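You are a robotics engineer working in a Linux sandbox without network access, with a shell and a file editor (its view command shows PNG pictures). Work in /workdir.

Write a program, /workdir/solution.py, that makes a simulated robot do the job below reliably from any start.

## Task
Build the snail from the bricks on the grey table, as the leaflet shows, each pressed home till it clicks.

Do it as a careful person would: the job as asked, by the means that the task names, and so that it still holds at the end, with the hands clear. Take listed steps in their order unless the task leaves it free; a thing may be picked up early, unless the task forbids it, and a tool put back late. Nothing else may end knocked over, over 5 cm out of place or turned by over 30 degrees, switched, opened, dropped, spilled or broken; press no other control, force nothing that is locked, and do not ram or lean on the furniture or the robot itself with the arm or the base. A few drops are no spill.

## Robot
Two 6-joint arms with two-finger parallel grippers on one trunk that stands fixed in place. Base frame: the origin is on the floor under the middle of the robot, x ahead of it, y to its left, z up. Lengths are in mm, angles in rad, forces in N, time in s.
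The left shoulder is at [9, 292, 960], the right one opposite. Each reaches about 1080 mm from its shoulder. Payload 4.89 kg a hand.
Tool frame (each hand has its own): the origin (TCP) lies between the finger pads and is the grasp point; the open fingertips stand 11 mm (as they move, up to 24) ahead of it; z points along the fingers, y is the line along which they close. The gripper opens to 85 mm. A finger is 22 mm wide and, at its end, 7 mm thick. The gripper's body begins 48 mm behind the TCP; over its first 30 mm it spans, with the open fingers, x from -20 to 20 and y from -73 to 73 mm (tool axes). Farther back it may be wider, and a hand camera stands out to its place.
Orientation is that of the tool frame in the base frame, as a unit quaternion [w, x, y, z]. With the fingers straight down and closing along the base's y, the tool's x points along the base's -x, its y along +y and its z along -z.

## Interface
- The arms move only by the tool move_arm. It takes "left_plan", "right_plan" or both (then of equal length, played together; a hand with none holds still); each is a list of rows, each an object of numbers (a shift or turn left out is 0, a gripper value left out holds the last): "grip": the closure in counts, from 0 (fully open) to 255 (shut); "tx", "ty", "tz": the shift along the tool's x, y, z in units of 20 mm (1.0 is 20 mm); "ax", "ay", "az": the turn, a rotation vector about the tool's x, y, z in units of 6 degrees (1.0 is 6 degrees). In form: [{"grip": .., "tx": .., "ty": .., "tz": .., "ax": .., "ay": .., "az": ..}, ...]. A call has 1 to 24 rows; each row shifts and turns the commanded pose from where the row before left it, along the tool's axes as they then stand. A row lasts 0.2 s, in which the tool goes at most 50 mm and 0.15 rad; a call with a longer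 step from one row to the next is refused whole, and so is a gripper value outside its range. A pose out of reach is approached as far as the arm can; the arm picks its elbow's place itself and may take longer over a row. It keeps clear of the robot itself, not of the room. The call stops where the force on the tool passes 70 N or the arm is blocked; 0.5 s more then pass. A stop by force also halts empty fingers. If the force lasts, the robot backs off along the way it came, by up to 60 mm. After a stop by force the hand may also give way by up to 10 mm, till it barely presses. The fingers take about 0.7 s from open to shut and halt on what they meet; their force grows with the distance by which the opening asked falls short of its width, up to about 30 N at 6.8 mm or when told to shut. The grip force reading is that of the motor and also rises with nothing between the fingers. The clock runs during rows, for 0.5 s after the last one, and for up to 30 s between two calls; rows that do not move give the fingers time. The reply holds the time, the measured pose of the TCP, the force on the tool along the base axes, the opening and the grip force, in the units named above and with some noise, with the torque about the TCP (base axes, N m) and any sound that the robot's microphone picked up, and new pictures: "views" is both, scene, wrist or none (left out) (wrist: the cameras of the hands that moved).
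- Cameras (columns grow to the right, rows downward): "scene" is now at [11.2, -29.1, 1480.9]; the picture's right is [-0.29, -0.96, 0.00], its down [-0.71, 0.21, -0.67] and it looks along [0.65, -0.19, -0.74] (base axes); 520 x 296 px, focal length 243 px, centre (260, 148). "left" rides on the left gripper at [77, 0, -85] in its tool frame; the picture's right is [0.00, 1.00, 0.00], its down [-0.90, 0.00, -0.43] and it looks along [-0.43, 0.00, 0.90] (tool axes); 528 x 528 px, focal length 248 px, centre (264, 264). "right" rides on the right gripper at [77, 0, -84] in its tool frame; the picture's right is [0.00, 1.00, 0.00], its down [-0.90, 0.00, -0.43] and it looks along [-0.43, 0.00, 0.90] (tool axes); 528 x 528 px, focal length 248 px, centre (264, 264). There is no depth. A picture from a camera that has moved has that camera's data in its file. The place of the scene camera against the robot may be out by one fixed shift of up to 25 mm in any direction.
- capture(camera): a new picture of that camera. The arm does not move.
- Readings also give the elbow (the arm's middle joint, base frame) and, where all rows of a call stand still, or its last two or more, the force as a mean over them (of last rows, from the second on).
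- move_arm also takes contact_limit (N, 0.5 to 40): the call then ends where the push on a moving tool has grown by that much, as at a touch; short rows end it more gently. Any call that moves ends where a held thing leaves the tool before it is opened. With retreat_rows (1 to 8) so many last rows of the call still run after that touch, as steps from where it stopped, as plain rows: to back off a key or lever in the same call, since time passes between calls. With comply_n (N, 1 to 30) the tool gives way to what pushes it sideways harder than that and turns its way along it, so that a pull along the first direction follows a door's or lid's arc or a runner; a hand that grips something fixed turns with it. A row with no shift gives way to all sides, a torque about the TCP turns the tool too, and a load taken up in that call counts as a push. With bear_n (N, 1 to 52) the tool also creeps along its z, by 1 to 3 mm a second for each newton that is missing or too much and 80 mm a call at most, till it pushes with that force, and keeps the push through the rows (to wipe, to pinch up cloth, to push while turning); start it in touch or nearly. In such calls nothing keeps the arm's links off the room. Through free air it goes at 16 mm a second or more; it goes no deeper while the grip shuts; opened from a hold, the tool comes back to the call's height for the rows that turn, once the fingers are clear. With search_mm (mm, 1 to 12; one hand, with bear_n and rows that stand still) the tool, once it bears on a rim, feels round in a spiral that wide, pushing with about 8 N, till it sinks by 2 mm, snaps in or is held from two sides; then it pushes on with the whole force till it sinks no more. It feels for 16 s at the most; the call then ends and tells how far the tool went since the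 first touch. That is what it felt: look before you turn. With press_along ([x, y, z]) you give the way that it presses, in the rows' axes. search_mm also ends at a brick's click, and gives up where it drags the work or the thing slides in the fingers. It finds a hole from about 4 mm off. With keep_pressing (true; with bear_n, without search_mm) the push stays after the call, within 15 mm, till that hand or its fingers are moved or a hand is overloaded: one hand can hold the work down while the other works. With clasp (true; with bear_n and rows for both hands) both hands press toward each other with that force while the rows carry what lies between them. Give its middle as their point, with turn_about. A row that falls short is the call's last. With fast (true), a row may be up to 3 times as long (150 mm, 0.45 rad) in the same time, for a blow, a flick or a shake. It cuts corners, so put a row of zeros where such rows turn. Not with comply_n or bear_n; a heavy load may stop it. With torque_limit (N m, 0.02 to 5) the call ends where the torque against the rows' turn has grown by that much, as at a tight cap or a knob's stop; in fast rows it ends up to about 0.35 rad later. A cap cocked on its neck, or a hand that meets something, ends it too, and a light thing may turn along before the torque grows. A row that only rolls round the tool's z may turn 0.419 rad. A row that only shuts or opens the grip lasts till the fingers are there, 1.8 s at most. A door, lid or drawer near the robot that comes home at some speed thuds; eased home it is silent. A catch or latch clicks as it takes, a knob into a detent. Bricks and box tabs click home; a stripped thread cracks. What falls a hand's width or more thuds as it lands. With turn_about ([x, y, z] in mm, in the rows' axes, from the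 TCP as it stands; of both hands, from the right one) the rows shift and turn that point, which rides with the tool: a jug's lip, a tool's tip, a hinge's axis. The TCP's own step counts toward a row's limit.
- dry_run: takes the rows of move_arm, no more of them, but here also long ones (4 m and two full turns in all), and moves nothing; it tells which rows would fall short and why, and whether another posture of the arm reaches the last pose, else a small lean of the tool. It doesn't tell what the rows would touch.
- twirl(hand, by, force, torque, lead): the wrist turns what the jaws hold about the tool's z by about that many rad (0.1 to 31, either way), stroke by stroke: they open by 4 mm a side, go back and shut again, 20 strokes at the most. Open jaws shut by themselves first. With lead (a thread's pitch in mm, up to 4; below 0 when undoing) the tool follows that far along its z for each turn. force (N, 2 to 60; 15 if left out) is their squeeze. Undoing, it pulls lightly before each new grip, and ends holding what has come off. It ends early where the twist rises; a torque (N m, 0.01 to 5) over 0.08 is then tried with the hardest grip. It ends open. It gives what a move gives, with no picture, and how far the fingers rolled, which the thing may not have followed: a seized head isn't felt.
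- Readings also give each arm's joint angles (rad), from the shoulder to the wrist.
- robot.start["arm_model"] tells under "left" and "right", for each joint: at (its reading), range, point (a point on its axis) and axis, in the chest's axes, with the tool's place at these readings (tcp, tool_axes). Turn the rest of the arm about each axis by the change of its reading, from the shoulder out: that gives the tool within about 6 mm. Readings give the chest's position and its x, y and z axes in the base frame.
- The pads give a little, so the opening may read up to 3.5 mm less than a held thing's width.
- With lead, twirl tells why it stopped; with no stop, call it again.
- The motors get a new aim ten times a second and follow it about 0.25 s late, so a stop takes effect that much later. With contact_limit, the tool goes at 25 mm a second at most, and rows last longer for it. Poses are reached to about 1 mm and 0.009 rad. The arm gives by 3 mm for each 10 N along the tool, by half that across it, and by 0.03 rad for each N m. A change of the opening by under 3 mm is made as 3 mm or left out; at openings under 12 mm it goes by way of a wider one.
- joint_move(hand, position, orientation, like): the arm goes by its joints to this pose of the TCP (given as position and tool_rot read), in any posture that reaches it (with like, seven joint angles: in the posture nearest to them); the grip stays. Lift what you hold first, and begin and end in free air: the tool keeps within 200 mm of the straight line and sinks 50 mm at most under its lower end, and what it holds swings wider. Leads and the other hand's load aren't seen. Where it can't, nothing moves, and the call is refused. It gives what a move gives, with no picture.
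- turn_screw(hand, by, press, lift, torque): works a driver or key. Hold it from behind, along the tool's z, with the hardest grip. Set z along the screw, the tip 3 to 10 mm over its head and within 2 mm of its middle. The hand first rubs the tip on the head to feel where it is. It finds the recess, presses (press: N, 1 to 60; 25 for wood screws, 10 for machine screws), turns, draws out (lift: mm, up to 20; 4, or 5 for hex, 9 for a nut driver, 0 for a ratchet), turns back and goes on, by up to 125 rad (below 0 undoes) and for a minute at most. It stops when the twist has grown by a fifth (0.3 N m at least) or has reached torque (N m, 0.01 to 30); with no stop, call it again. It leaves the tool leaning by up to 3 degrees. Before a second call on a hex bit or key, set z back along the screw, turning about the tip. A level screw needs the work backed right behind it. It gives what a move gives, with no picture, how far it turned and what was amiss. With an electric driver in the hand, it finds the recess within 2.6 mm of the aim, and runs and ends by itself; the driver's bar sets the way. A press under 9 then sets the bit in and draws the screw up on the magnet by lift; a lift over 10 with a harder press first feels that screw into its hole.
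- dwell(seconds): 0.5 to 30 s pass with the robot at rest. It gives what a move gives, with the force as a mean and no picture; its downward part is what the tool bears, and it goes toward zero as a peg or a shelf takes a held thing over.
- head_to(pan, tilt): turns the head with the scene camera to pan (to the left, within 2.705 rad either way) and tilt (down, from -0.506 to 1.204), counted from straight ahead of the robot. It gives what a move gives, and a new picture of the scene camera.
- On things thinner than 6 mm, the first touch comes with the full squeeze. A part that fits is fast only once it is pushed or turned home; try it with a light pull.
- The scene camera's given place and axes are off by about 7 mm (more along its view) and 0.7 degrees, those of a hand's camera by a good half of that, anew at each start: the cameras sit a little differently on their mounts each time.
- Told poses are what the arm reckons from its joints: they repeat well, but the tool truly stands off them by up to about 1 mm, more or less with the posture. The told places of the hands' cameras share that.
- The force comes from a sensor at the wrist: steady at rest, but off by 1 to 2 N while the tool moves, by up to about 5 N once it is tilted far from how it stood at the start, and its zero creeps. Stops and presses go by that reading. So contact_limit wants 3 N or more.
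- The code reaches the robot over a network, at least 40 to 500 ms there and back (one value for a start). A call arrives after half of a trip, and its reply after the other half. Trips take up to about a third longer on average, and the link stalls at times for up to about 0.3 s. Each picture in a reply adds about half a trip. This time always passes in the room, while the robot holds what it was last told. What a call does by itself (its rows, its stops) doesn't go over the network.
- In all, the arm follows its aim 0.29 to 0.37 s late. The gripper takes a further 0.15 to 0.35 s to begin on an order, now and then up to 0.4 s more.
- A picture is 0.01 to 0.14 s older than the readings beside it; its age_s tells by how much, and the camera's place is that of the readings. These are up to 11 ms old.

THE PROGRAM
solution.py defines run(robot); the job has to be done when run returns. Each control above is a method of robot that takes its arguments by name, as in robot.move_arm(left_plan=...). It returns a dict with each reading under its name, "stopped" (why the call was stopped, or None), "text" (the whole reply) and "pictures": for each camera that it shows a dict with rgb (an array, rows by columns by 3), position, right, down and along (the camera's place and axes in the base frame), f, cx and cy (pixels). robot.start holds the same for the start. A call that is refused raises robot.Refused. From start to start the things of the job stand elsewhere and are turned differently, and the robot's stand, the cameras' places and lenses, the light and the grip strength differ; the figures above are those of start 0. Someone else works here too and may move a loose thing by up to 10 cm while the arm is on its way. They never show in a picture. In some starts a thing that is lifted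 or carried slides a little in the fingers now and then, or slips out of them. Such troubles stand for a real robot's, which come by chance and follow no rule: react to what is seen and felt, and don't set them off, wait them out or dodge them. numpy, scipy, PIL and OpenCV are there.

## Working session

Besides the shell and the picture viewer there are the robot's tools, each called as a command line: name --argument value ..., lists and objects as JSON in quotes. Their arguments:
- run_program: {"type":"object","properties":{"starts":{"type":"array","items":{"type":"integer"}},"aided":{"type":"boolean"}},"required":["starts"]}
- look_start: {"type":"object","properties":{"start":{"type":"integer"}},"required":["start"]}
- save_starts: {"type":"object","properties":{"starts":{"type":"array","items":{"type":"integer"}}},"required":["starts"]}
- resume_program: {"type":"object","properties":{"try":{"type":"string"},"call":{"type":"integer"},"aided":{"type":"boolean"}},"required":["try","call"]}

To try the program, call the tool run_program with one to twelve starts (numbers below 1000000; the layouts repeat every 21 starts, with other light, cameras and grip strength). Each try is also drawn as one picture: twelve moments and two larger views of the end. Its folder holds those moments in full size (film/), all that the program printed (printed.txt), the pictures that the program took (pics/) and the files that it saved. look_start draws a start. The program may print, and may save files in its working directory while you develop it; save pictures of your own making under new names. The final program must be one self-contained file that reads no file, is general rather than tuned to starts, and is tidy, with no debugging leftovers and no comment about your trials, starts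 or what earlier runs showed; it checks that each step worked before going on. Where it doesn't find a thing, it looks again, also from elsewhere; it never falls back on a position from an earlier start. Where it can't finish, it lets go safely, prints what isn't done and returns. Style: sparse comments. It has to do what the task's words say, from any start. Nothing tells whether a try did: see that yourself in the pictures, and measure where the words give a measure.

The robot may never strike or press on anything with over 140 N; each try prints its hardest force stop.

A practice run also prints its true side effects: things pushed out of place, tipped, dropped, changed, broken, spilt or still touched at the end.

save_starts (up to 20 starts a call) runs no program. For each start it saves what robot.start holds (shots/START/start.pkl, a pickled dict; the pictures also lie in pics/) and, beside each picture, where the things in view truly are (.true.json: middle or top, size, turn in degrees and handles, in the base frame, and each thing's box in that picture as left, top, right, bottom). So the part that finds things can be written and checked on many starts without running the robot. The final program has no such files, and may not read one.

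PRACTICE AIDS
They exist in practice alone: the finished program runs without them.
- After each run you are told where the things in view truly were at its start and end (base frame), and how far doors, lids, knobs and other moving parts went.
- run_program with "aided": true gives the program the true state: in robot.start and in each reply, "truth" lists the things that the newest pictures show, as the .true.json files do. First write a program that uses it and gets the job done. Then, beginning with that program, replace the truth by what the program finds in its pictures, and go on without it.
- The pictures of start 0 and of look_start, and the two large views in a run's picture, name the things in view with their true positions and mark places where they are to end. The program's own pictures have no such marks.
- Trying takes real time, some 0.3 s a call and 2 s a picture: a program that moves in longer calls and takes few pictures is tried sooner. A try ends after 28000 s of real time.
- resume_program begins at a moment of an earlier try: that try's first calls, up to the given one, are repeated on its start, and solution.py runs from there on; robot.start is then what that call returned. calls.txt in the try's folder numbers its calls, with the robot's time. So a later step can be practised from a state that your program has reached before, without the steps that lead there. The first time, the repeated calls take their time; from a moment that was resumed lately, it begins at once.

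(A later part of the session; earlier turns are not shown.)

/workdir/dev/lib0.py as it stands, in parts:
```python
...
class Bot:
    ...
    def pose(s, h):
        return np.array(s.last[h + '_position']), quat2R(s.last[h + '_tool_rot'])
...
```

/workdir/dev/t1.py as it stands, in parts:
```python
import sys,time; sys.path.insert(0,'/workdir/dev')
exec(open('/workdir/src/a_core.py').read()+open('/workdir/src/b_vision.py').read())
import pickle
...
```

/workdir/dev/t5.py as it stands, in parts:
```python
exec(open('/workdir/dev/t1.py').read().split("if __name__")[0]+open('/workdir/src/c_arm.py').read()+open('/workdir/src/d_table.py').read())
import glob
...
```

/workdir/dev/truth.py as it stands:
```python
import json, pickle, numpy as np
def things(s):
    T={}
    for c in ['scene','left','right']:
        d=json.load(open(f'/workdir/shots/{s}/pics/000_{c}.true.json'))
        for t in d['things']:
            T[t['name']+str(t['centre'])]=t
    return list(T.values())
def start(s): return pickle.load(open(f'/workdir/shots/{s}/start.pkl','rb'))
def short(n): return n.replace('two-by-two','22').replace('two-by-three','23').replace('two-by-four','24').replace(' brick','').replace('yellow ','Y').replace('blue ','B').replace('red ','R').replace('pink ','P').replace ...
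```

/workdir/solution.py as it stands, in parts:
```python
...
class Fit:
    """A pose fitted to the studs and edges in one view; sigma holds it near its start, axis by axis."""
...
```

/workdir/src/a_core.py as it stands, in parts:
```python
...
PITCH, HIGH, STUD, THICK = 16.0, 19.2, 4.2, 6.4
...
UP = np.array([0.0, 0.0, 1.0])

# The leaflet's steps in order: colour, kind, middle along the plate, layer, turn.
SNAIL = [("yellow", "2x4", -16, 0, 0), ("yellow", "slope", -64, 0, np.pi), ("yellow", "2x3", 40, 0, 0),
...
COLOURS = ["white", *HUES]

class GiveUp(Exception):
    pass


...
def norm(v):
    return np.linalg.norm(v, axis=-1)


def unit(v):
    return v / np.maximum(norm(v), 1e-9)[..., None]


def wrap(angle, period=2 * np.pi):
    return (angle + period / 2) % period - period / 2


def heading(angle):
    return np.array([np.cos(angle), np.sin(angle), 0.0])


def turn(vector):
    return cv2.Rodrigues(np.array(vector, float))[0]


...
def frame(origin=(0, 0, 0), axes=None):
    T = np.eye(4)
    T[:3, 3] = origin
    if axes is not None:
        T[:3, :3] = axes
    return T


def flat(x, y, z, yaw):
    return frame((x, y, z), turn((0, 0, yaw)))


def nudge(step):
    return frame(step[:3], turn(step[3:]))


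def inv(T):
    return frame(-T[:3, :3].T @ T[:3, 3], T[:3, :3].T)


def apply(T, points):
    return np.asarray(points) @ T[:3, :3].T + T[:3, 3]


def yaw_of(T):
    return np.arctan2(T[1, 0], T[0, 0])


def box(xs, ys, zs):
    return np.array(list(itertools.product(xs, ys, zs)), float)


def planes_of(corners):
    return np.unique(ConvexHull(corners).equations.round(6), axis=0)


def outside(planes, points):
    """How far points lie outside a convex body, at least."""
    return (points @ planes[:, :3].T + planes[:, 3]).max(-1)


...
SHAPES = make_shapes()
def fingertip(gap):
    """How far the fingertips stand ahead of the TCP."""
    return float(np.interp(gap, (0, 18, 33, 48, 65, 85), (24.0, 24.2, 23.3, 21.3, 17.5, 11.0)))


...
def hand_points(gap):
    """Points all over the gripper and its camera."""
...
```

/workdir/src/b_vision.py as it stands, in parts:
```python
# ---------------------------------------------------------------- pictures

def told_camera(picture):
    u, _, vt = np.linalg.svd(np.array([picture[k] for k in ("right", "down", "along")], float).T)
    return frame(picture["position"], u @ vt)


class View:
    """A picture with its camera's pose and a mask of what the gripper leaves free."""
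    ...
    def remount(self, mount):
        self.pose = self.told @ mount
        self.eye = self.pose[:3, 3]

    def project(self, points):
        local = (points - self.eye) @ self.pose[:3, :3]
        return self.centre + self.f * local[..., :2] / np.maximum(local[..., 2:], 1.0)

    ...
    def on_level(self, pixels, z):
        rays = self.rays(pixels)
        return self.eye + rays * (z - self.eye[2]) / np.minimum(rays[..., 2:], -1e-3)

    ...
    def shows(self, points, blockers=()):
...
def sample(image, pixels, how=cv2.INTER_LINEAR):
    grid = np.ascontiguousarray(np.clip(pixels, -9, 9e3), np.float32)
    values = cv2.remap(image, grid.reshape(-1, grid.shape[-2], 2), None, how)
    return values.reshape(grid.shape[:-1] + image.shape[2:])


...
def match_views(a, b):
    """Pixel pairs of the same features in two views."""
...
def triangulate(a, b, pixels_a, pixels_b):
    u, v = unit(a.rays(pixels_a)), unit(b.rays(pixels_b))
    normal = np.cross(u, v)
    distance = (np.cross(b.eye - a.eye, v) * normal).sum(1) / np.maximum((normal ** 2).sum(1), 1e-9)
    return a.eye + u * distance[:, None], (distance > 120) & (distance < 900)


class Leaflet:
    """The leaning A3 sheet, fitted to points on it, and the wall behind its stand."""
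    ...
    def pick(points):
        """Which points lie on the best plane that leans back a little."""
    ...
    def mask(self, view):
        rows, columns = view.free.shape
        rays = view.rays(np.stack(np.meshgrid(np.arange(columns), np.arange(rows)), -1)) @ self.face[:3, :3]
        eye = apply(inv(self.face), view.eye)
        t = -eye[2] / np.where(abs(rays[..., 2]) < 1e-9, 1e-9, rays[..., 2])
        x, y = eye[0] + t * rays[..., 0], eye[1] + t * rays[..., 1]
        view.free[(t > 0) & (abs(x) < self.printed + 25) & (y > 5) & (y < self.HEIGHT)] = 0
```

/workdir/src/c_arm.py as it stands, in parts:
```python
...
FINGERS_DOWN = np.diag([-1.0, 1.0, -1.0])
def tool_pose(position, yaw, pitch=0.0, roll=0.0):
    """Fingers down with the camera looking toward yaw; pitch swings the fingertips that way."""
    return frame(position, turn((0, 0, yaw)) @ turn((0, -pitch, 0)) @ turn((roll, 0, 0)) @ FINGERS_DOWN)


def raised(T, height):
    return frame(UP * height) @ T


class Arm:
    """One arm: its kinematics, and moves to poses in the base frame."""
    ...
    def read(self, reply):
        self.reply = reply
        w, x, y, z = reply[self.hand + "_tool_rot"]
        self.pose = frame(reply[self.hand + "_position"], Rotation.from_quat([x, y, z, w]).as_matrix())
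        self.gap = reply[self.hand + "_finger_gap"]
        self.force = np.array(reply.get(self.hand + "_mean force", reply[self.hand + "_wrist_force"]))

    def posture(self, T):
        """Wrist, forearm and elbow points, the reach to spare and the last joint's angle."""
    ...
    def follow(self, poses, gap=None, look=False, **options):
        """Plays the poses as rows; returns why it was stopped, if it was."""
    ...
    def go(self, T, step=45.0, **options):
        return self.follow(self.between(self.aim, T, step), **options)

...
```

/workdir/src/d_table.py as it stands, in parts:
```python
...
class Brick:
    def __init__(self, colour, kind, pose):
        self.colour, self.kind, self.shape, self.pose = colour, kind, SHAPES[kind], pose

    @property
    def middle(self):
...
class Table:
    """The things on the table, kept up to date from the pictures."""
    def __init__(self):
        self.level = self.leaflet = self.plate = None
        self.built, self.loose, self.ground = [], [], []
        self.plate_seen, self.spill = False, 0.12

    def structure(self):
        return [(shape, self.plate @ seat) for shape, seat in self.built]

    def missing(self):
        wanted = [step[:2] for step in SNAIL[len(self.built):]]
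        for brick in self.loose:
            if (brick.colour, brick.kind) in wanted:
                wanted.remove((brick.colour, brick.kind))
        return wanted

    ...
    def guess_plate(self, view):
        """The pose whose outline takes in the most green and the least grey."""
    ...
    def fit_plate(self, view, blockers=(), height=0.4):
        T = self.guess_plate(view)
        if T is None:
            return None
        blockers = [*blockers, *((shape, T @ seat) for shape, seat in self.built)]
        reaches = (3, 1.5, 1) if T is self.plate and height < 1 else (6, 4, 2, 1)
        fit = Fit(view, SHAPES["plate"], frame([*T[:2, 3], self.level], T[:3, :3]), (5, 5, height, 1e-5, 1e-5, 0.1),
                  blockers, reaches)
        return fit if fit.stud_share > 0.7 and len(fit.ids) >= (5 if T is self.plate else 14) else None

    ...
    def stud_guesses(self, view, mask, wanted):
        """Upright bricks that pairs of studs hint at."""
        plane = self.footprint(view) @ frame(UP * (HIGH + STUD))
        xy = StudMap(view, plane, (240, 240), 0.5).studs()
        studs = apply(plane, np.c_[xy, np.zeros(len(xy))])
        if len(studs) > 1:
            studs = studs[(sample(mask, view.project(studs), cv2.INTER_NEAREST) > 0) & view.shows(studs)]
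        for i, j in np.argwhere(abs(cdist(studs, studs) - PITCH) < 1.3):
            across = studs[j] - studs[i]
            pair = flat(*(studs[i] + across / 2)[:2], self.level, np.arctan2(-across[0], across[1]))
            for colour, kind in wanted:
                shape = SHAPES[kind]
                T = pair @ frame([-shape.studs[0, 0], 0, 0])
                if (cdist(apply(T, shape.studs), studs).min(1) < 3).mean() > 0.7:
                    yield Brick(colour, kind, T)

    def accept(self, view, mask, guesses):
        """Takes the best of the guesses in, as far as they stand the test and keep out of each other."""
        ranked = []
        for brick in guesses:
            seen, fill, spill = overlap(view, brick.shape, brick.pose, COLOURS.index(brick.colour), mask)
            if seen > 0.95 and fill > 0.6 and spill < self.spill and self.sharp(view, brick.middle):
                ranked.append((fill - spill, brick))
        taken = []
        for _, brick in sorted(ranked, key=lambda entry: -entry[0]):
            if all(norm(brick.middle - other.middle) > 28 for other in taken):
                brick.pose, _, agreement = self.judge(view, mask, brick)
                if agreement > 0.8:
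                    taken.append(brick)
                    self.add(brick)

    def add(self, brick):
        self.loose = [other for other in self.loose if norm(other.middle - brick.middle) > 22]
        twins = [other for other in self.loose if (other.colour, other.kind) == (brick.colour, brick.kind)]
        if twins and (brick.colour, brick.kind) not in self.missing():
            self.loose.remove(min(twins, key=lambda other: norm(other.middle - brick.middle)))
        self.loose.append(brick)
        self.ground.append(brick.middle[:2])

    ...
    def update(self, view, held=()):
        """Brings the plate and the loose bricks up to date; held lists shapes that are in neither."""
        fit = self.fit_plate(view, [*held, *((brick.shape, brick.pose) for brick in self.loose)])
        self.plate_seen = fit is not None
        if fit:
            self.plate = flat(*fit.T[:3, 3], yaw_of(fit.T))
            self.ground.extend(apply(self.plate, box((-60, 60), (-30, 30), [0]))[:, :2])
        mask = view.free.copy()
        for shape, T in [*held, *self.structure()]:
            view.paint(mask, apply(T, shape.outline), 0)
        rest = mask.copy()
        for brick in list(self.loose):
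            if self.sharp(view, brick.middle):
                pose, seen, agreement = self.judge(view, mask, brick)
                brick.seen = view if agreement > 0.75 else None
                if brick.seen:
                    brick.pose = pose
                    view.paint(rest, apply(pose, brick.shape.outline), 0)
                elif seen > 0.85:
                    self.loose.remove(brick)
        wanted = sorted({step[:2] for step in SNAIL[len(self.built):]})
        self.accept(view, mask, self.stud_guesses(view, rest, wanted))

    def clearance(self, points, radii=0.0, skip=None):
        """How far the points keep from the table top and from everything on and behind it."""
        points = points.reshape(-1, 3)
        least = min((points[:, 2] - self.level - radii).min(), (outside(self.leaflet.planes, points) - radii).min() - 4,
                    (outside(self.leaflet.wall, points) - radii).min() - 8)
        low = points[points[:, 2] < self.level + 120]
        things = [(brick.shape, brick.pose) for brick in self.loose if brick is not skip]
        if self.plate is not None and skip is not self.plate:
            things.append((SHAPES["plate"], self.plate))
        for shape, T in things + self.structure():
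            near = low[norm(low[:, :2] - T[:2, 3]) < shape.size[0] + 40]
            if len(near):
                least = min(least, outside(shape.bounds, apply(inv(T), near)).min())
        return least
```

```bash
cd /workdir; python - <<'EOF'
s=open('/workdir/src/d_table.py').read()
old=s[s.index("        if len(studs) > 1:"):s.index("    def accept(")]
new='''        if len(studs) < 2:
            return
        studs = studs[(sample(mask, view.project(studs), cv2.INTER_NEAREST) > 0) & view.shows(studs)]
        for i, j in np.argwhere(abs(cdist(studs, studs) - PITCH) < 1.3):
            across = studs[j] - studs[i]
            between = studs[i] + across * [[0.25], [0.5], [0.75]]
            colours = sample(view.colour, view.project(between), cv2.INTER_NEAREST)
            pair = flat(*between[1, :2], self.level, np.arctan2(-across[0], across[1]))
            for colour, kind in wanted:
                if COLOURS.index(colour) == colours.max():
                    T = pair @ frame([-SHAPES[kind].studs[0, 0], 0, 0])
                    if (cdist(apply(T, SHAPES[kind].studs), studs).min(1) < 2.5).mean() > 0.7:
                        yield Brick(colour, kind, T)

'''
s=s.replace(old,new)
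old=s[s.index("    def clearance("):]
new='''    def clearance(self, points, radius=0.0, skip=()):
        """How far balls round the points keep from the table top and from everything on and behind it."""
        points = points.reshape(-1, 3)
        least = min(points[:, 2].min() - self.level, outside(self.leaflet.planes, points).min() - 4,
                    outside(self.leaflet.wall, points).min() - 8)
        low = points[points[:, 2] < self.level + 120 + radius]
        things = [(brick.shape, brick.pose) for brick in self.loose if brick not in skip]
        if self.plate is not None:
            things += self.structure() + [(SHAPES["plate"], self.plate)] * ("plate" not in skip)
        for shape, T in things:
            near = low[norm(low[:, :2] - T[:2, 3]) < shape.size[0] + 40 + radius]
            if len(near):
                least = min(least, outside(shape.bounds, apply(inv(T), near)).min())
        return least - radius

    def carries(self, xy, slack=0.0):
        """Whether these places lie among those where things were seen to stand."""
        ground = np.array(self.ground)
        return outside(planes_of(ground[ConvexHull(ground).vertices], ), xy) < slack
'''
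s=s.replace(old,new.replace("planes_of(ground[ConvexHull(ground).vertices], )","ConvexHull(ground).equations"))
s=s.replace("        self.colour, self.kind, self.shape, self.pose = colour, kind, SHAPES[kind], pose\n","        self.colour, self.kind, self.shape, self.pose = colour, kind, SHAPES[kind], pose\n        self.seen = None\n")
s=s.replace("""                    taken.append(brick)
""","""                    brick.seen = view
                    taken.append(brick)
""")
open('/workdir/src/d_table.py','w').write(s)
s=open('/workdir/src/a_core.py').read()
s=s.replace("planes[:, :3].T + planes[:, 3]).max(-1)","planes[:, :-1].T + planes[:, -1]).max(-1)")
s=s.replace('''class GiveUp(Exception):
    pass
''','''class Mishap(Exception):
    """A step went wrong; the work goes on from a fresh look."""


class GiveUp(Exception):
    pass
''')
open('/workdir/src/a_core.py','w').write(s)
EOF
cat > src/e_hand.py <<'EOF'


# ---------------------------------------------------------------- moving and looking

class Worker:
    """The working arm: it moves round what stands on the table, and looks."""

    def __init__(self, robot, hand):
        self.arm, self.table = Arm(robot, hand), Table()
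        self.mount, self.camera = np.eye(4), inv(self.arm.pose) @ told_camera(robot.start["pictures"][hand])
        self.held = self.hold = None

    def slack(self, poses, gap, skip=(), load=None):
        """The least clearance of hand, load and arm over the poses; far below zero if one is out of reach."""
        balls = []
        for T in poses:
            chain, spare, spin = self.arm.posture(T)
            if spare < 3 or abs(spin) > self.arm.spin_range - 0.06:
                return -1e3
            balls.append(np.vstack([chain[0] - 30 * T[:3, 2], *np.linspace(chain[:-1], chain[1:], 4),
                                    np.linspace(chain[2], chain[3], 9)]))
        points = hand_points(round(gap))
        if load is not None:
            points = np.vstack([points, load])
        return min(self.table.clearance(np.array(balls), 45, skip),
                   self.table.clearance(np.array([apply(T, points) for T in poses]), 0, skip))

    def route(self, goal, gap):
        """Poses of a clear way to the goal, as low and as straight as may be."""
        arm, start = self.arm, self.arm.aim
        load = apply(self.hold, np.vstack([self.held.shape.edge, self.held.shape.outline])) if self.held else None
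        ends = self.slack([start], gap, load=load), self.slack([goal], gap, load=load)
        if ends[1] < 0:
            return None
        margin = min(14, min(ends) - 0.5)
        low, high = sorted((start[2, 3], goal[2, 3]))
        ways = itertools.product((high, high + 30, high + 70, high + 130, high + 220), (0, 50, 110, 200))
        for height, back in [(low, 0), *sorted(ways, key=sum)]:
            tops = [raised(T, max(height - T[2, 3], 0)) for T in (start, goal)]
            inner = [frame(unit((arm.base - T[:3, 3]) * (1, 1, 0)) * back) @ T for T in tops]
            for corners in ([start, tops[0], *inner, tops[1], goal], [start, *inner, goal])[:1 + (back > 0)]:
                legs = [arm.between(A, B, 40) for A, B in zip(corners, corners[1:]) if not np.allclose(A, B)]
                poses = [T for leg in legs for T in leg + leg[-1:]][:-1] or [goal]
                fine = [T for A, B in zip(corners, corners[1:]) for T in arm.between(A, B, 20, 0.15)]
                if self.slack(fine, gap, load=load) >= margin:
                    return poses
        return None

    def move(self, poses, **options):
        stopped = self.arm.follow(poses, **options)
        if self.held and (self.arm.gap < 20 or "left the tool" in (stopped or "")):
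            self.lose()
        if stopped and "contact_limit" not in options:
            raise Mishap("the arm was stopped: " + stopped)
        return stopped

    def lose(self):
        brick, self.held = self.held, None
        self.table.lost_at = self.arm.pose[:3, 3]
        raise Mishap(f"the {brick.colour} {brick.kind} left the fingers")

    def shift(self, goal, step=45.0, **options):
        return self.move(self.arm.between(self.arm.aim, goal, step), **options)

    def travel(self, goal, gap=None, look=False):
        poses = self.route(goal, max(gap or 0, self.arm.gap))
        if poses is None:
            raise Mishap("no clear way")
        self.move(poses, gap=gap, look=look)

    def view(self):
        """The picture that came with the last move, or a new one."""
        arm = self.arm
        pictures = arm.reply.get("pictures") or {}
        if arm.hand not in pictures:
            pictures = arm.robot.capture(camera=arm.hand)["pictures"]
        view = View(pictures[arm.hand], self.mount, arm.pose, arm.gap)
        if self.table.leaflet:
            self.table.leaflet.mask(view)
        return view

    def see(self):
        view = self.view()
        self.table.update(view, [(self.held.shape, self.arm.pose @ self.hold)] if self.held else [])
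        return view

    def look_at(self, point, distance=215, yaw=None):
        """Takes the camera to where it shows the point well, if there is such a place."""
        arm = self.arm
        spot = self.camera[:3, 3] + distance * np.array([-0.14, 0, 0.99])
        out = unit((point - arm.base) * (1, 1, 0))
        now, spin = yaw_of(arm.aim @ frame(axes=FINGERS_DOWN)), arm.posture(arm.aim)[2]
        options = []
        for tilt, change in itertools.product((0, 0.25, 0.5, 0.75), np.arange(-6, 6) * np.pi / 6):
            axes = turn(np.cross(out, UP) * tilt) @ tool_pose(0, (now if yaw is None else yaw) + change)[:3, :3]
            T = frame(point - axes @ spot, axes)
            effort = abs(arm.posture(T)[2] - spin) if yaw is None else 2 * abs(change)
            options.append((5 * tilt + effort, T))
        for _, T in sorted(options, key=lambda option: option[0]):
            poses = self.slack([T], 85) > 15 and self.route(T, 85)
            if poses:
                self.move(poses, gap=None if self.held else 85, look=True)
                return True
        return False

    def scout(self, target):
        """Finds the leaflet and the table's height in pairs of pictures from high up."""
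        arm, table = self.arm, self.table
        start = arm.pose[:3, 3] + UP * 40
        toward = np.arctan2(*(target - start)[1::-1])
        for yaw, pitch in ((toward, 0.3), (toward + 0.6, 0.3), (toward - 0.6, 0.3), (toward, 0)):
            views = []
            for side in (-50, 50):
                self.shift(tool_pose(start + heading(yaw + np.pi / 2) * side, yaw, pitch), look=True)
                views.append(self.view())
            pixels = match_views(*views)
            points, near = triangulate(*views, *pixels)
            points, pixels = points[near], [p[near] for p in pixels]
            sheet = Leaflet.pick(points)
            if sheet.sum() < 25:
                continue
            front = apply(inv(Leaflet(points[sheet], 0).face), points)[:, 2]
            coloured = sample(cv2.dilate(views[0].colour, np.ones((3, 3))), pixels[0], cv2.INTER_NEAREST) > 0
            heights = points[coloured & (front > 20) & (front < 300), 2]
            if len(heights) >= 5:
                table.level = np.median(heights) - 14
                table.leaflet = Leaflet(points[sheet], table.level)
                self.sheet_views = views, [p[sheet] for p in pixels]
                return views
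        raise GiveUp("the leaflet was not found")

    def spots(self, distance=170):
        """Places all along the table, the nearest to the hand first."""
        grid = apply(self.table.leaflet.foot, box(np.arange(-3, 4) * distance, [-140], [0]))
        grid = list(grid[norm(grid - self.arm.base) < 1200])
        while grid:
            yield grid.pop(int(norm(np.array(grid) - self.arm.pose[:3, 3]).argmin()))

    def first_plate(self, views):
        """Finds the plate while the table's height is known only roughly."""
        table = self.table
        for view in views:
            table.leaflet.mask(view)
        guesses = [T[:3, 3] for T in (table.guess_plate(view) for view in views) if T is not None]
        for spot in itertools.chain(guesses[:1], self.spots()):
            for _ in range(2):
                if not self.look_at(spot):
                    break
                view = self.view()
                guess, fit = table.guess_plate(view), table.fit_plate(view, height=15)
                if fit and len(fit.ids) > 40:
                    table.plate, table.level = fit.T, fit.T[2, 3]
                    table.update(view)
                    return
                if guess is None:
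                    break
                spot = guess[:3, 3]
        raise GiveUp("the plate was not found")

    def find_plate(self):
        table = self.table
        for spot in itertools.chain([table.plate[:3, 3]], self.spots()):
            if self.look_at(spot):
                self.see()
                if table.plate_seen:
                    return
        raise GiveUp("the plate was not found")

    def over_plate(self, offset, gap, height):
        """A clear pose with the fingertips this high above the plate's studs."""
        place = apply(self.table.plate, [offset, 0, THICK + STUD + height + fingertip(gap)])
        spin = self.arm.posture(self.arm.aim)[2]
        poses = [tool_pose(place, yaw_of(self.table.plate) + k * np.pi / 2) for k in range(0, 4, 2 if gap else 1)]
        return sorted(poses, key=lambda T: abs(self.arm.posture(T)[2] - spin))

    def touch_level(self):
        """Feels the height of the plate's studs, and so of the table."""
        table = self.table
        for offset in (0, -48, 48):
            for T in self.over_plate(offset, 0, 30):
                if self.slack([T, raised(T, -22)], 0) > 5:
                    self.travel(T, gap=0, look=True)
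                    before = table.plate
                    self.see()
                    if not table.plate_seen or norm(table.plate[:2, 3] - before[:2, 3]) > 10:
                        return None
                    self.shift(raised(T, -18))
                    touched = self.shift(raised(T, -39), 1.5, contact_limit=4)
                    level = self.arm.pose[2, 3] - fingertip(0) - STUD - THICK
                    self.shift(T)
                    return level if touched else None
        return None

    def calibrate(self, level):
        """Works out how the camera sits on the hand from views of the plate."""
        table, plate, seen = self.table, SHAPES["plate"], []
        facing = np.arctan2(*(table.plate[:3, 3] - self.arm.base)[1::-1])
        for yaw, offset, distance in ((0, -35, 175), (0, 35, 200), (1.5, 0, 180), (-1.5, 0, 180)):
            if self.look_at(apply(table.plate, [offset, 0, 0]), distance, facing + yaw):
                view = self.view()
                fit = table.fit_plate(view, height=5)
                if fit and len(fit.ids) > 25:
                    seen.append((view, fit))
        if len(seen) < 3:
            return False

        def residuals(x):
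            for view, _ in seen:
                view.remount(nudge(x[:6]))
            T = flat(x[6], x[7], level, x[8])
            misses = [view.project(apply(T, plate.studs[fit.ids])) - fit.pixels for view, fit in seen]
            return np.r_[np.concatenate(misses).ravel() * 0.5, x[:3] / 4, x[3:6] / 0.005]

        result = least_squares(residuals, np.r_[np.zeros(6), table.plate[:2, 3], yaw_of(table.plate)])
        if np.std(residuals(result.x)[:-6]) > 0.25:
            return False
        self.mount, table.level, table.loose = nudge(result.x[:6]), level, []
        table.plate = flat(*result.x[6:8], level, result.x[8])
        views, pixels = self.sheet_views
        for view in views:
            view.remount(self.mount)
        table.leaflet = Leaflet(triangulate(*views, *pixels)[0], level)
        for view, _ in seen:
            table.update(view)
        return True

    def search(self, done, near=None):
        """Looks along the table, and then again from elsewhere, till done() holds."""
        table = self.table
        rounds = [(220, None, 0.12), (190, 1.3, 0.12), (175, -1.3, 0.35)]
        for distance, yaw, table.spill in rounds:
            facing = None if yaw is None else yaw_of(table.leaflet.foot) + np.pi / 2 + yaw
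            for spot in itertools.chain([] if near is None else [near], self.spots()):
                if done():
                    return True
                if self.look_at(np.r_[spot[:2], table.level], distance, facing):
                    self.see()
        return done()
EOF
cat > dev/wrap.py <<'EOF'


import pickle as _pickle, time as _time
np.set_printoptions(precision=2, suppress=True, linewidth=200)
class _Rec:
    def __init__(self, robot):
        self._r, self.start, self.Refused, self.log, self.truth = robot, robot.start, robot.Refused, [], {}
        self._add('start', {}, robot.start)
    def _add(self, name, kw, r):
        d = dict(r); d.pop('text', None)
        if d.get('pictures'): d['pictures'] = {c: {k: (v if k != 'rgb' else None) for k, v in p.items()} for c, p in d['pictures'].items()}
        self.log.append((name, kw, d))
    def __getattr__(self, name):
        def f(**kw):
            r = getattr(self._r, name)(**kw); self._add(name, kw, r); return r
        return f
_run = run
def run(robot):
    rec = _Rec(robot)
    try: _run(rec)
    finally: _pickle.dump(rec.log, open('log.pkl', 'wb'))
EOF
cat > dev/e6.py <<'EOF'

def find_work(robot):
    """Roughly where the green plate lies, from the head's camera."""
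    reply = robot.start
    for pan in (None, -0.7, 0.7, 0):
        if pan is not None:
            reply = robot.head_to(pan=pan, tilt=0.8)
        view = View(reply["pictures"]["scene"])
        _, _, stats, middles = cv2.connectedComponentsWithStats(np.uint8(view.colour == COLOURS.index("green")))
        places, areas = view.on_level(middles[1:], 750), stats[1:, cv2.CC_STAT_AREA]
        areas = areas * (norm(places[:, :2]) < 1300)
        if len(areas) and areas.max() > 40:
            places = places[areas > 0.4 * areas.max()]
            return places[norm(places[:, :2]).argmin()]
    raise GiveUp("the plate was not found")


def run(robot):
    target = find_work(robot)
    hand, idle = ("left", "right") if target[1] > 0 else ("right", "left")
    other = Arm(robot, idle)
    other.go(frame([330, np.sign(other.base[1]) * 130, 1250], other.pose[:3, :3]))
    w = Worker(robot, hand); t = w.table
    views = w.scout(target); print('target', target, 'level', t.level, 'n', len(w.sheet_views[1][0]), t.leaflet.foot[:3, 3], np.degrees(yaw_of(t.leaflet.foot)), t.leaflet.printed, np.degrees(np.arcsin(t.leaflet.face[2, 2])))
    w.first_plate(views); print('plate', t.plate[:3, 3])
    for k in range(3):
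        level = w.touch_level(); print('touch', level)
        if level is not None and w.calibrate(level): break
        w.find_plate()
    print('mount', w.mount[:3, 3], t.plate[:3, 3], 'leaflet', t.leaflet.foot[:3, 3], np.degrees(yaw_of(t.leaflet.foot)), t.leaflet.printed)
    w.search(lambda: not t.missing()); print('missing', t.missing(), w.arm.reply['time_s'])
EOF
cat src/a_core.py src/b_vision.py src/c_arm.py src/d_table.py src/e_hand.py dev/e6.py dev/wrap.py > solution.py
python dev/t5.py | cut -c1-30 | tr '\n' ' '
python - <<'EOF'
import sys; sys.path[:0]=['/workdir','/workdir/dev']
from solution import *
from truth import *
class R: pass
for s in range(20):
    r=R(); r.start=start(s); P=[t for t in things(s) if 'plate' in t['name']][0]
    print(s,(find_work(r)-P['centre']).round(),end='; ')
EOF
```

```text
1084 art4/v01.pkl 0.49 (array([ 822 art4/v02.pkl 0.42 (array([ 822 art4/v03.pkl 0.4 (array([ 822. art4/v04.pkl 0.43 (array([ 822 art4/v05.pkl 0.51 (array([ 822 art4/v06.pkl 0.47 (array([ 822 art4/v07.pkl 0.37 None y2x2=Y2 ed_brick.pkl 0.17 None bslope= nd_brick.pkl 0.37 (array([ 805 ur_brick.pkl 0.24 None y2x4=Y2 ed_brick.pkl 0.43 None wround= art0/pl0.pkl 0.58 (array([ 783 art0/pl1.pkl 0.44 (array([ 782 art0/pl2.pkl 0.39 (array([ 806 art0/pl3.pkl 0.44 (array([ 804 art0/pl4.pkl 0.43 (array([ 805 art0/pl5.pkl 0.47 (array([ 808 0 [  1. -17.   5.]; 1 [8. 4. 5.]; 2 [-3. -6.  5.]; 3 [ 17. -21.   5.]; 4 [ 8. -9.  5.]; 5 [ 0. -3.  5.]; 6 [ -3. -10.   5.]; 7 [-8.  3.  5.]; 8 [2. 1. 5.]; 9 [-1.  2.  5.]; 10 [17. -8.  5.]; 11 [-13.   6.   5.]; 12 [14. -9.  5.]; 13 [ -5. -13.   5.]; 14 [17. 11.  5.]; 15 [-1. 13.  5.]; 16 [-15.  -3.   5.]; 17 [ -6. -17.   5.]; 18 [-7.  6.  5.]; 19 [25. -2.  5.]; 
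```

```bash
cd /workdir; python - <<'EOF'
s=open('/workdir/src/e_hand.py').read()
old=s[s.index("    def over_plate("):s.index("    def calibrate(")]
new='''    def fingers_on_plate(self, drag=(0, 0, 0)):
        """Sets the shut fingertips on the plate's studs, where they can also go along the drag."""
        arm, table = self.arm, self.table
        plate, spin, options = table.plate, arm.posture(arm.aim)[2], []
        out = unit((plate[:3, 3] - arm.base) * (1, 1, 0))
        for place, quarter, tilt in itertools.product(box((0, -32, 32, -64, 64), (0, -32, 32), [THICK + STUD]),
                                                      range(4), (0, 0.3, 0.6)):
            axes = turn(np.cross(out, UP) * tilt) @ tool_pose(0, yaw_of(plate) + quarter * np.pi / 2)[:3, :3]
            T = frame(apply(plate, place) - axes[:, 2] * fingertip(0) + UP * 12 * tilt, axes)
            options.append((norm(place[:2]) / 25 + 15 * tilt + abs(arm.posture(T)[2] - spin), T))
        for _, T in sorted(options, key=lambda option: option[0]):
            over, moved = raised(T, 35), frame(drag) @ raised(T, 8)
            if self.slack([over, raised(T, 8)], 0) > 5 and self.slack([moved], 0, [*table.loose, *table.built]) > 5:
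                self.travel(over, gap=0, look=True)
                self.see()
                if not table.plate_seen or norm(table.plate[:2, 3] - plate[:2, 3]) > 8:
                    raise Mishap("the plate has moved")
                self.shift(raised(T, 12))
                if self.shift(raised(T, -9), 1.5, contact_limit=4):
                    return
                self.shift(over)
                raise Mishap("the fingers missed the plate")
        raise GiveUp("the plate is out of reach")

    def feel_level(self):
        self.fingers_on_plate()
        level = apply(self.arm.pose, hand_points(0))[:, 2].min() - STUD - THICK
        self.shift(raised(self.arm.aim, 40))
        return level

'''
s=s.replace(old,new)
open('/workdir/src/e_hand.py','w').write(s)
s=open('/workdir/src/d_table.py').read()
s=s.replace('''            things += self.structure() + [(SHAPES["plate"], self.plate)] * ("plate" not in skip)
''','''            things += [(part.shape, self.plate @ part.pose) for part in self.built if part not in skip]
            things.append((SHAPES["plate"], self.plate))
''')
s=s.replace("return [(shape, self.plate @ seat) for shape, seat in self.built]","return [(part.shape, self.plate @ part.pose) for part in self.built]")
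s=s.replace("*((shape, T @ seat) for shape, seat in self.built)]","*((part.shape, T @ part.pose) for part in self.built)]")
s=s.replace("        self.plate_seen, self.spill = False, 0.12\n","        self.plate_seen, self.spill, self.lost_at = False, 0.12, None\n")
open('/workdir/src/d_table.py','w').write(s)
s=open('/workdir/src/a_core.py').read()
old=s[s.index("# The leaflet's steps"):s.index("HUES =")]
new='''# The leaflet's bricks in order: colour, kind, middle along the plate, layer, turn, where along the brick to press.
SNAIL = [("yellow", "2x4", -16, 0, 0, 0), ("yellow", "slope", -64, 0, np.pi, -8), ("yellow", "2x3", 40, 0, 0, 0),
         ("blue", "2x4", -16, 1, 0, 0), ("yellow", "2x2", 48, 1, 0, 0),
         ("red", "2x2", -32, 2, 0, 0), ("pink", "2x2", 0, 2, 0, 0),
         ("yellow", "2x3", 56, 2, 0, -8),
         ("blue", "slope", -32, 3, np.pi, -8), ("blue", "slope", 0, 3, 0, -8),
         ("white", "round", 48, 3, 0, 0)]
'''
s=s.replace(old,new)
open('/workdir/src/a_core.py','w').write(s)
EOF
cat > src/f_build.py <<'EOF'


# ---------------------------------------------------------------- building

OPENING, DEPTH = 46, 4.7


def backed(T, distance):
    return T @ frame(-UP * distance)


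class Step:
    """One brick of the snail, with its seat in the plate's frame and its grips in its own."""

    def __init__(self, colour, kind, along, layer, spin, press):
        self.colour, self.kind, self.shape = colour, kind, SHAPES[kind]
        self.pose = flat(along, 0, THICK + layer * HIGH, spin)
        self.press = np.array([press, 0, HIGH + STUD])
        place = self.shape.middle + (max(press, 13 - self.shape.size[0] / 2), 0, fingertip(32) - DEPTH)
        self.grips = [tool_pose(place, yaw) for yaw in (0, np.pi)]

    def __str__(self):
        return f"{self.colour} {self.kind}"


class Builder(Worker):
    def __init__(self, robot, hand):
        super().__init__(robot, hand)
        self.steps = [Step(*entry) for entry in SNAIL]

    def prepare(self, target):
        self.first_plate(self.scout(target))
        for _ in range(5):
            try:
                if self.calibrate(self.feel_level()):
                    self.search(lambda: not self.table.missing())
                    return
            except Mishap as mishap:
                print("again:", mishap)
            self.find_plate()
        raise GiveUp("the plate could not be measured")

    def seat_grips(self, step, plate):
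        """The step's grips with which the hand has room at its seat."""
        skip = [*self.table.loose, *self.table.built]
        return [grip for grip in step.grips
                if self.slack([raised(plate @ step.pose @ grip, h) for h in (6, 45)], OPENING, skip) > 7]

    def workable(self, plate):
        return all(self.seat_grips(step, plate) for step in self.steps[len(self.table.built):])

    def move_plate(self):
        """Slides the plate to the nearest place where the hand has room and reach all over it."""
        table, shape = self.table, SHAPES["plate"]
        corners, options = apply(table.plate, shape.corners), []
        for drag in sorted(box(np.arange(-195, 200, 15), np.arange(-195, 200, 15), [0]), key=norm)[1:]:
            swept = planes_of(np.vstack([corners, corners + drag]) * (1, 1, 9) - UP * (8 * table.level + 20))
            if (table.carries((corners + drag)[:, :2], 25).all() and len(options) < 25
                    and outside(table.leaflet.planes, corners + drag).min() > 20
                    and all(self.workable(frame(drag - unit(drag) * spare) @ table.plate) for spare in (15, 0))):
                in_way = [b for b in table.loose if outside(swept, apply(b.pose, b.shape.edge)).min() < 8]
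                options.append((norm(drag) + 80 * len(in_way), drag, in_way, swept))
        if not options:
            raise GiveUp("there is no room for the plate")
        _, drag, in_way, swept = min(options, key=lambda option: option[0])
        if in_way:
            return self.relocate(in_way[0], swept)
        self.fingers_on_plate(drag)
        self.shift(raised(self.arm.aim, -5))
        self.shift(frame(drag) @ self.arm.aim, 10)
        table.plate = frame(drag) @ table.plate
        self.shift(raised(self.arm.aim, 45))
        self.find_plate()

    def plain_grasps(self, brick, step, grips):
        """Grasps from above that suit the seat, the least turning first."""
        arm, options = self.arm, []
        for grip, yaw in itertools.product(grips, np.arange(0, 6, brick.shape.symmetry)):
            pose = brick.pose @ flat(0, 0, 0, yaw)
            T = pose @ grip
            room = self.slack([raised(T, h) for h in (0, 15, 40)], OPENING, [brick])
            if room > 2:
                now, there, seat = (arm.posture(P)[2] for P in (arm.aim, T, self.table.plate @ step.pose @ grip))
                options.append((abs(there - now) + abs(seat - there) - room, T, inv(T) @ pose))
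        return [option[1:] for option in sorted(options, key=lambda option: option[0])]

    def any_grasps(self, brick):
        """All clear grasps, the plainest first: tool pose, the brick's pose in the hand, width and opening."""
        shape, options = brick.shape, []
        middle = apply(brick.pose, shape.middle - (2.6 * (brick.kind == "slope"), 0, 0))
        for axis, side in itertools.product(range(3), (1, -1)):
            across, width = brick.pose[:3, axis] * side, shape.size[axis] + STUD * (axis == 2)
            if abs(across[2]) > 0.3 or axis == 2:
                continue
            yaw, wedge = np.arctan2(-across[0], across[1]), brick.kind == "slope" and axis == 0
            for pitch, skew, depth in itertools.product(np.arange(-7, 8) * 0.14, (0, -0.2, 0.2, -0.4, 0.4),
                                                        (DEPTH + 4 * wedge, 1.5, -1.5)):
                square, T = (backed(tool_pose(middle, yaw + s, pitch), fingertip(width) - depth) for s in (0, skew))
                cost = abs(pitch) + 0.3 * (pitch > 0) + 2 * abs(skew) - depth / 15 + width / 100 + 2 * wedge
                opening = min(width / np.cos(skew) + 22 * abs(skew) + 14, 85)
                options.append((cost, T, inv(square) @ brick.pose, width, opening))
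        for _, T, hold, width, opening in sorted(options, key=lambda option: option[0]):
            if all(self.slack([backed(T, d) for d in (0, 15, 40)], gap, [brick]) > 2 for gap in (width, opening)):
                yield T, hold, width, opening

    def take(self, brick, T, hold, width=32, opening=OPENING):
        arm, table, planned = self.arm, self.table, brick.pose
        self.travel(backed(T, 38), gap=opening, look=True)
        if self.see() is not brick.seen:
            if brick in table.loose and self.look_at(brick.middle, 190):
                if self.see() is not brick.seen and brick in table.loose:
                    table.loose.remove(brick)
            if brick not in table.loose:
                raise Mishap(f"the {brick.colour} {brick.kind} is not where it was")
            self.travel(backed(T, 38), gap=opening)
        T = brick.pose @ inv(planned) @ T
        if self.slack([T], opening, [brick]) < 1:
            raise Mishap("no room for the fingers")
        self.shift(backed(T, 20))
        if self.shift(T, 4, contact_limit=5):
            self.shift(backed(T, 40))
            raise Mishap("the fingers met something")
        self.grasp(brick, hold, width)
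        table.loose.remove(brick)
        self.shift(raised(arm.aim, 38), 20)

    def grasp(self, brick, hold, width):
        arm = self.arm
        arm.grip(0)
        if abs(arm.gap - width) > 3.5:
            arm.grip(min(width + 20, 85))
            self.shift(backed(arm.aim, 40))
            raise Mishap(f"the grip missed the {brick.colour} {brick.kind}")
        self.held, self.hold = brick, inv(arm.pose) @ arm.aim @ hold

    def release(self, gap=OPENING):
        self.held = None
        self.arm.grip(gap)

    def free_spots(self, brick, keep_off):
        table, radius = self.table, norm(brick.shape.size[:2]) / 2
        spots = apply(table.leaflet.foot, box(np.arange(-700, 701, 20), np.arange(-400, 101, 20), [3]))
        spots = spots[table.carries(spots[:, :2]) & (abs(norm(spots - self.arm.base) - 700) < 200)]
        things = [(b.shape, b.pose) for b in table.loose if b is not brick] + [(SHAPES["plate"], table.plate)]
        room = [outside(shape.planes, apply(inv(T), spots)) for shape, T in things]
        room += [outside(planes, spots) - 20 for planes in (table.leaflet.planes, *keep_off)]
        room = np.min(room, axis=0) - radius
        cost = norm(spots - brick.middle) - 12 * room.clip(max=30)
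        return [spots[k] - UP * 3 for k in np.argsort(cost) if room[k] > 6][:12]

    def relocate(self, brick, *keep_off):
        """Carries a brick to a free place where it can be taken from above."""
        table = self.table
        step = next((s for s in self.steps[len(table.built):] if str(s) == f"{brick.colour} {brick.kind}"), None)
        grips, spots = self.seat_grips(step, table.plate) or step.grips, self.free_spots(brick, keep_off)
        for T, hold, width, opening in itertools.islice(self.any_grasps(brick), 40):
            for spot, change in itertools.product(spots, sorted(np.arange(-5, 7) * np.pi / 6, key=abs)):
                pose = flat(*spot, yaw_of(brick.pose) + change)
                down, old = pose @ inv(hold), brick.pose
                if self.slack([down, raised(down, 30), backed(down, 40)], opening, [brick]) > 2:
                    brick.pose = pose
                    fit = self.plain_grasps(brick, step, grips)
                    brick.pose = old
                    if fit:
                        self.take(brick, T, hold, width, opening)
                        return self.set_down(pose, width)
        raise GiveUp(f"the {brick.colour} {brick.kind} cannot be taken")

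    def set_down(self, pose, width):
        arm, brick = self.arm, self.held
        self.travel(raised(pose @ inv(self.hold), 38), look=True)
        self.check_hold(self.view())
        down = pose @ inv(self.hold)
        self.shift(raised(down, 8))
        self.shift(raised(down, -5), 1.5, contact_limit=3)
        self.release(min(width + 14, 85))
        brick.pose = pose
        self.table.add(brick)
        self.shift(backed(arm.aim, 40), look=True)
        self.see()

    def check_hold(self, view, reaches=(5, 3, 1.5, 1), depth=1.5):
        """Measures how the brick sits between the fingers."""
        arm, brick = self.arm, self.held
        sigma = (3, 1.5, depth, 0.01, 0.1, 0.15 if brick.kind == "round" else 0.015)
        T = arm.pose @ self.hold
        fit = Fit(view, brick.shape, T, sigma, self.table.structure(), reaches, frame(T[:3, 3], arm.pose[:3, :3]))
        if fit.stud_share < 0.7 or fit.edge_share < 0.4:
            return False
        self.hold = inv(arm.pose) @ fit.T
        return True

    def hover(self, step, height, aside=0.0):
        return self.table.plate @ frame([aside, 0, height]) @ step.pose @ inv(self.hold)

    def offset(self, step, pose):
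        """A brick's pose against its seat: the shift in the base axes, and the worst miss of its corners."""
        seat = self.table.plate @ step.pose
        corners = step.shape.corners[step.shape.corners[:, 2] == 0]
        misses = apply(pose, corners) - apply(seat, corners)
        return misses.mean(0), norm(misses[:, :2]).max()

    def sight(self):
        """One picture for both the held brick and the plate."""
        view = self.view()
        if not self.check_hold(view):
            raise Mishap("the brick has shifted in the fingers")
        self.table.update(view, [(self.held.shape, self.arm.pose @ self.hold)])
        if not self.table.plate_seen:
            raise Mishap("the plate has moved")

    def align(self, step):
        """Brings the held brick just over its studs, keeping off a neighbour on the way down."""
        arm, table = self.arm, self.table
        beside = [part.pose[0, 3] for part in table.built if part.pose[2, 3] == step.pose[2, 3]]
        aside = 2 * np.sign(step.pose[0, 3] - beside[0]) if beside else 0
        for _ in range(4):
            self.travel(self.hover(step, 34, aside), look=True)
            self.sight()
            if self.offset(step, arm.pose @ self.hold)[1] < 12:
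                break
        self.shift(self.hover(step, 28, aside))
        if self.shift(self.hover(step, 8, aside), 4, contact_limit=5, look=True):
            raise Mishap("the brick met something on its way down")

    def centre(self, step):
        arm = self.arm
        self.sight()
        self.shift(self.hover(step, 6.5))
        for _ in range(3):
            miss = self.offset(step, arm.pose @ self.hold)[0] * (1, 1, 0)
            if abs(miss).max() < 0.55:
                break
            self.shift(frame(-np.round(miss * 0.95)) @ arm.aim)

    def measure(self, step, pose):
        """Where a brick lies that rests on its seat or on the studs there."""
        view, seat = self.view(), self.table.plate @ step.pose
        fit = Fit(view, step.shape, frame([*pose[:2, 3], seat[2, 3] + 2], pose[:3, :3]), (2, 2, 3, 0.03, 0.03, 0.05),
                  self.table.structure())
        self.table.update(view, [(step.shape, fit.T)])
        return fit.T if fit.stud_share > 0.7 and self.table.plate_seen else None

    def clicked(self):
        return "click" in str(self.arm.reply.get("heard"))

    def press_top(self, step):
        """Presses on the studs with shut fingers; returns whether it clicked."""
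        arm = self.arm
        top = frame(apply(self.table.plate @ step.pose, step.press) + UP * fingertip(0), arm.aim[:3, :3])
        self.shift(raised(top, 16))
        arm.grip(0)
        self.shift(raised(top, -26), 2.5, contact_limit=38)
        clicked = self.clicked()
        self.shift(raised(top, 12))
        self.shift(raised(top, 12), gap=OPENING, look=True)
        return clicked

    def seat(self, step):
        """Presses the held brick home, in the fingers or else from above."""
        arm, table, brick = self.arm, self.table, self.held
        self.align(step)
        for _ in range(5):
            self.centre(step)
            print("   hover", self.offset(step, arm.pose @ self.hold))  #DEV
            self.shift(raised(arm.aim, -16), 1.5, contact_limit=14, look=True)
            clicked, pose = self.clicked(), self.measure(step, arm.pose @ self.hold)
            if pose is not None:
                self.hold = inv(arm.pose) @ pose
                shift, miss = self.offset(step, pose)
                print("   pressed", clicked, shift, round(miss, 2))  #DEV
                if clicked or shift[2] < 2.5 or miss < 0.9:
                    self.release()
                    if not (clicked and shift[2] < 1.2):
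                        clicked, pose = self.press_top(step), self.measure(step, pose)
                        print("   top", clicked, pose is not None and self.offset(step, pose))  #DEV
                        if pose is None:
                            raise Mishap(f"the {step} left its seat")
                    if self.offset(step, pose)[0][2] < 1.2:
                        table.built.append(step)
                        return self.shift(raised(arm.aim, 28))
                    self.shift(pose @ inv(self.hold), 8)
                    self.grasp(brick, self.hold, 32)
            self.shift(raised(arm.pose, 6), look=True)
        raise Mishap(f"the {step} did not go home")

    def advance(self):
        """Does the next thing that the next brick needs."""
        table = self.table
        step = self.steps[len(table.built)]

        def bricks():
            return [brick for brick in table.loose if (brick.colour, brick.kind) == (step.colour, step.kind)]

        if not self.workable(table.plate):
            print("move plate")  #DEV
            return self.move_plate()
        if not self.search(bricks, table.lost_at):
            raise GiveUp(f"the {step} was not found")
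        grips = self.seat_grips(step, table.plate)
        for brick in sorted(bricks(), key=lambda b: norm(b.middle - table.plate[:3, 3])):
            for T, hold in self.plain_grasps(brick, step, grips)[:1]:
                print("take", step, self.arm.reply["time_s"])  #DEV
                self.take(brick, T, hold)
                return self.seat(step)
        print("relocate", step)  #DEV
        self.relocate(min(bricks(), key=lambda b: norm(b.middle - self.arm.base)))

    def recover(self):
        if self.held:
            self.shift(raised(self.arm.pose, 30))
            spots = self.free_spots(self.held, [])
            self.set_down(flat(*spots[0], yaw_of(self.arm.pose @ self.hold)), self.arm.gap)
        if not self.table.plate_seen:
            self.find_plate()

    def build(self):
        for _ in range(40):
            try:
                self.advance()
            except Mishap as mishap:
                print("again:", mishap)
                self.recover()
            if len(self.table.built) == len(self.steps):
                return


def find_work(robot):
    """Roughly where the green plate lies, from the head's camera."""
    reply = robot.start
    for pan in (None, -0.7, 0.7, 0):
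        if pan is not None:
            reply = robot.head_to(pan=pan, tilt=0.8)
        view = View(reply["pictures"]["scene"])
        _, _, stats, middles = cv2.connectedComponentsWithStats(np.uint8(view.colour == COLOURS.index("green")))
        places, areas = view.on_level(middles[1:], 750), stats[1:, cv2.CC_STAT_AREA]
        areas = areas * (norm(places[:, :2]) < 1300)
        if len(areas) and areas.max() > 40:
            places = places[areas > 0.4 * areas.max()]
            return places[norm(places[:, :2]).argmin()]
    raise GiveUp("the plate was not found")


def run(robot):
    target = find_work(robot)
    hand, idle = ("left", "right") if target[1] > 0 else ("right", "left")
    other = Arm(robot, idle)
    other.go(frame([330, np.sign(other.base[1]) * 130, 1250], other.pose[:3, :3]))
    builder = Builder(robot, hand)
    builder.prepare(target)
    t = builder.table; print('level', round(t.level, 2), 'mount', builder.mount[:3, 3], 'leaflet', len(builder.sheet_views[1][0]), t.leaflet.foot[:3, 3], np.degrees(yaw_of(t.leaflet.foot)).round(1), t.leaflet.printed.round(), np.degrees(np.arcsin(t.leaflet.face[2, 2])).round(1), t.missing(), builder.arm.reply['time_s'])  #DEV
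    builder.build()
    builder.shift(raised(builder.arm.aim, 60), look=True)
EOF
cat > mk.sh <<'EOF'
#!/bin/sh
cd /workdir
if [ "$1" = final ]; then cat src/*.py | grep -v '#DEV' > solution.py; else cat src/*.py $1 dev/wrap.py > solution.py; fi
python -c "import solution" && wc -l solution.py
EOF
chmod +x mk.sh; ./mk.sh
```

```text
1346 solution.py
```

run_program --starts '[4]' --aided true

```text
start 4: the program crashed; ended at 134 s after 65 calls; force stops 0; side effects: none; picture: runs/008_start4/film.png
truly, at the start (base frame, mm): green base plate middle [824.0, -325.0, 745.0], turned 142.0 degrees; yellow two-by-two sloped brick middle [580.0, -254.0, 752.0], turned 135.0 degrees; yellow two-by-four brick middle [703.0, -366.0, 752.0], turned -112.0 degrees; yellow two-by-three brick middle [647.0, -222.0, 752.0], turned 7.0 degrees; blue two-by-four brick middle [834.0, -512.0, 752.0], turned 41.0 degrees; yellow two-by-two brick middle [748.0, -433.0, 752.0], turned -87.0 degrees; red two-by-two brick middle [816.0, -447.0, 752.0], turned 130.0 degrees; pink two-by-two brick middle [423.0, -23.0, 752.0], turned -3.0 degrees; yellow two-by-three brick middle [614.0, -82.0, 752.0], turned -124.0 degrees; blue two-by-two sloped brick middle [474.0, -62.0, 752.0], turned -96.0 degrees; blue two-by-two sloped brick middle [773.0, -181.0, 752.0], turned -87.0 degrees; white round brick middle [518.0, -147.0, 752.0], turned -24.0 degrees
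truly, at the end (base frame, mm): green base plate middle [623.0, -262.0, 759.0], turned 139.0 degrees; yellow two-by-two sloped brick middle [573.0, -223.0, 775.0], turned 139.0 degrees; yellow two-by-four brick middle [609.0, -254.0, 771.0], turned -41.0 degrees; yellow two-by-three brick middle [654.0, -217.0, 752.0], turned 6.0 degrees; blue two-by-four brick middle [834.0, -512.0, 752.0], turned 41.0 degrees; yellow two-by-two brick middle [748.0, -433.0, 752.0], turned -87.0 degrees; red two-by-two brick middle [816.0, -447.0, 752.0], turned 130.0 degrees; pink two-by-two brick middle [423.0, -23.0, 752.0], turned -3.0 degrees; yellow two-by-three brick middle [614.0, -82.0, 752.0], turned -124.0 degrees; blue two-by-two sloped brick middle [474.0, -62.0, 752.0], turned -96.0 degrees; blue two-by-two sloped brick middle [773.0, -181.0, 752.0], turned -87.0 degrees; white round brick middle [518.0, -147.0, 752.0], turned -24.0 degrees; snail leaflet middle [948.0, -201.0, 887.0], turned -46.0 degrees
level 740.05 mount [-1.06  3.64 -2.59] leaflet 54 [ 937.03 -286.48  740.05] -45.2 139.0 16.0 [] 56.9
take yellow 2x4 56.9
   hover (array([-0.14, -0.45,  7.  ]), np.float64(0.6525352570228965))
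   pressed False [ 0.44 -0.07  3.24] 0.53
   top True (array([ 0.67, -0.14,  0.47]), np.float64(0.7672493236167782))
take yellow slope 89.2
   hover (array([-0.02, -0.18,  5.75]), np.float64(0.34891876970019453))
again: the brick has shifted in the fingers
Traceback (most recent call last):
  File "solution.py", line 1292, in build
    self.advance()
    ~~~~~~~~~~~~^^
  File "solution.py", line 1277, in advance
    return self.seat(step)
           ~~~~~~~~~^^^^^^
  File "solution.py", line 1236, in seat
    self.centre(step)
    ~~~~~~~~~~~^^^^^^
  File "solution.py", line 1200, in centre
    self.sight()
    ~~~~~~~~~~^^
  File "solution.py", line 1179, in sight
    raise Mishap("the brick has shifted in the fingers")
<run_path>.Mishap: the brick has shifted in the fingers

During handling of the above exception, another exception occurred:

Traceback (most recent call last):
  File "solution.py", line 1345, in run
    try: _run(rec)
         ~~~~^^^^^
  File "solution.py", line 1324, in run
    builder.build()
    ~~~~~~~~~~~~~^^
  File "solution.py", line 1295, in build
    self.recover()
    ~~~~~~~~~~~~^^
  File "solution.py", line 1287, in recover
    self.find_plate()
    ~~~~~~~~~~~~~~~^^
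  File "solution.py", line 896, in find_plate
    raise GiveUp("the plate was not found")
<run_path>.GiveUp: the plate was not found
```

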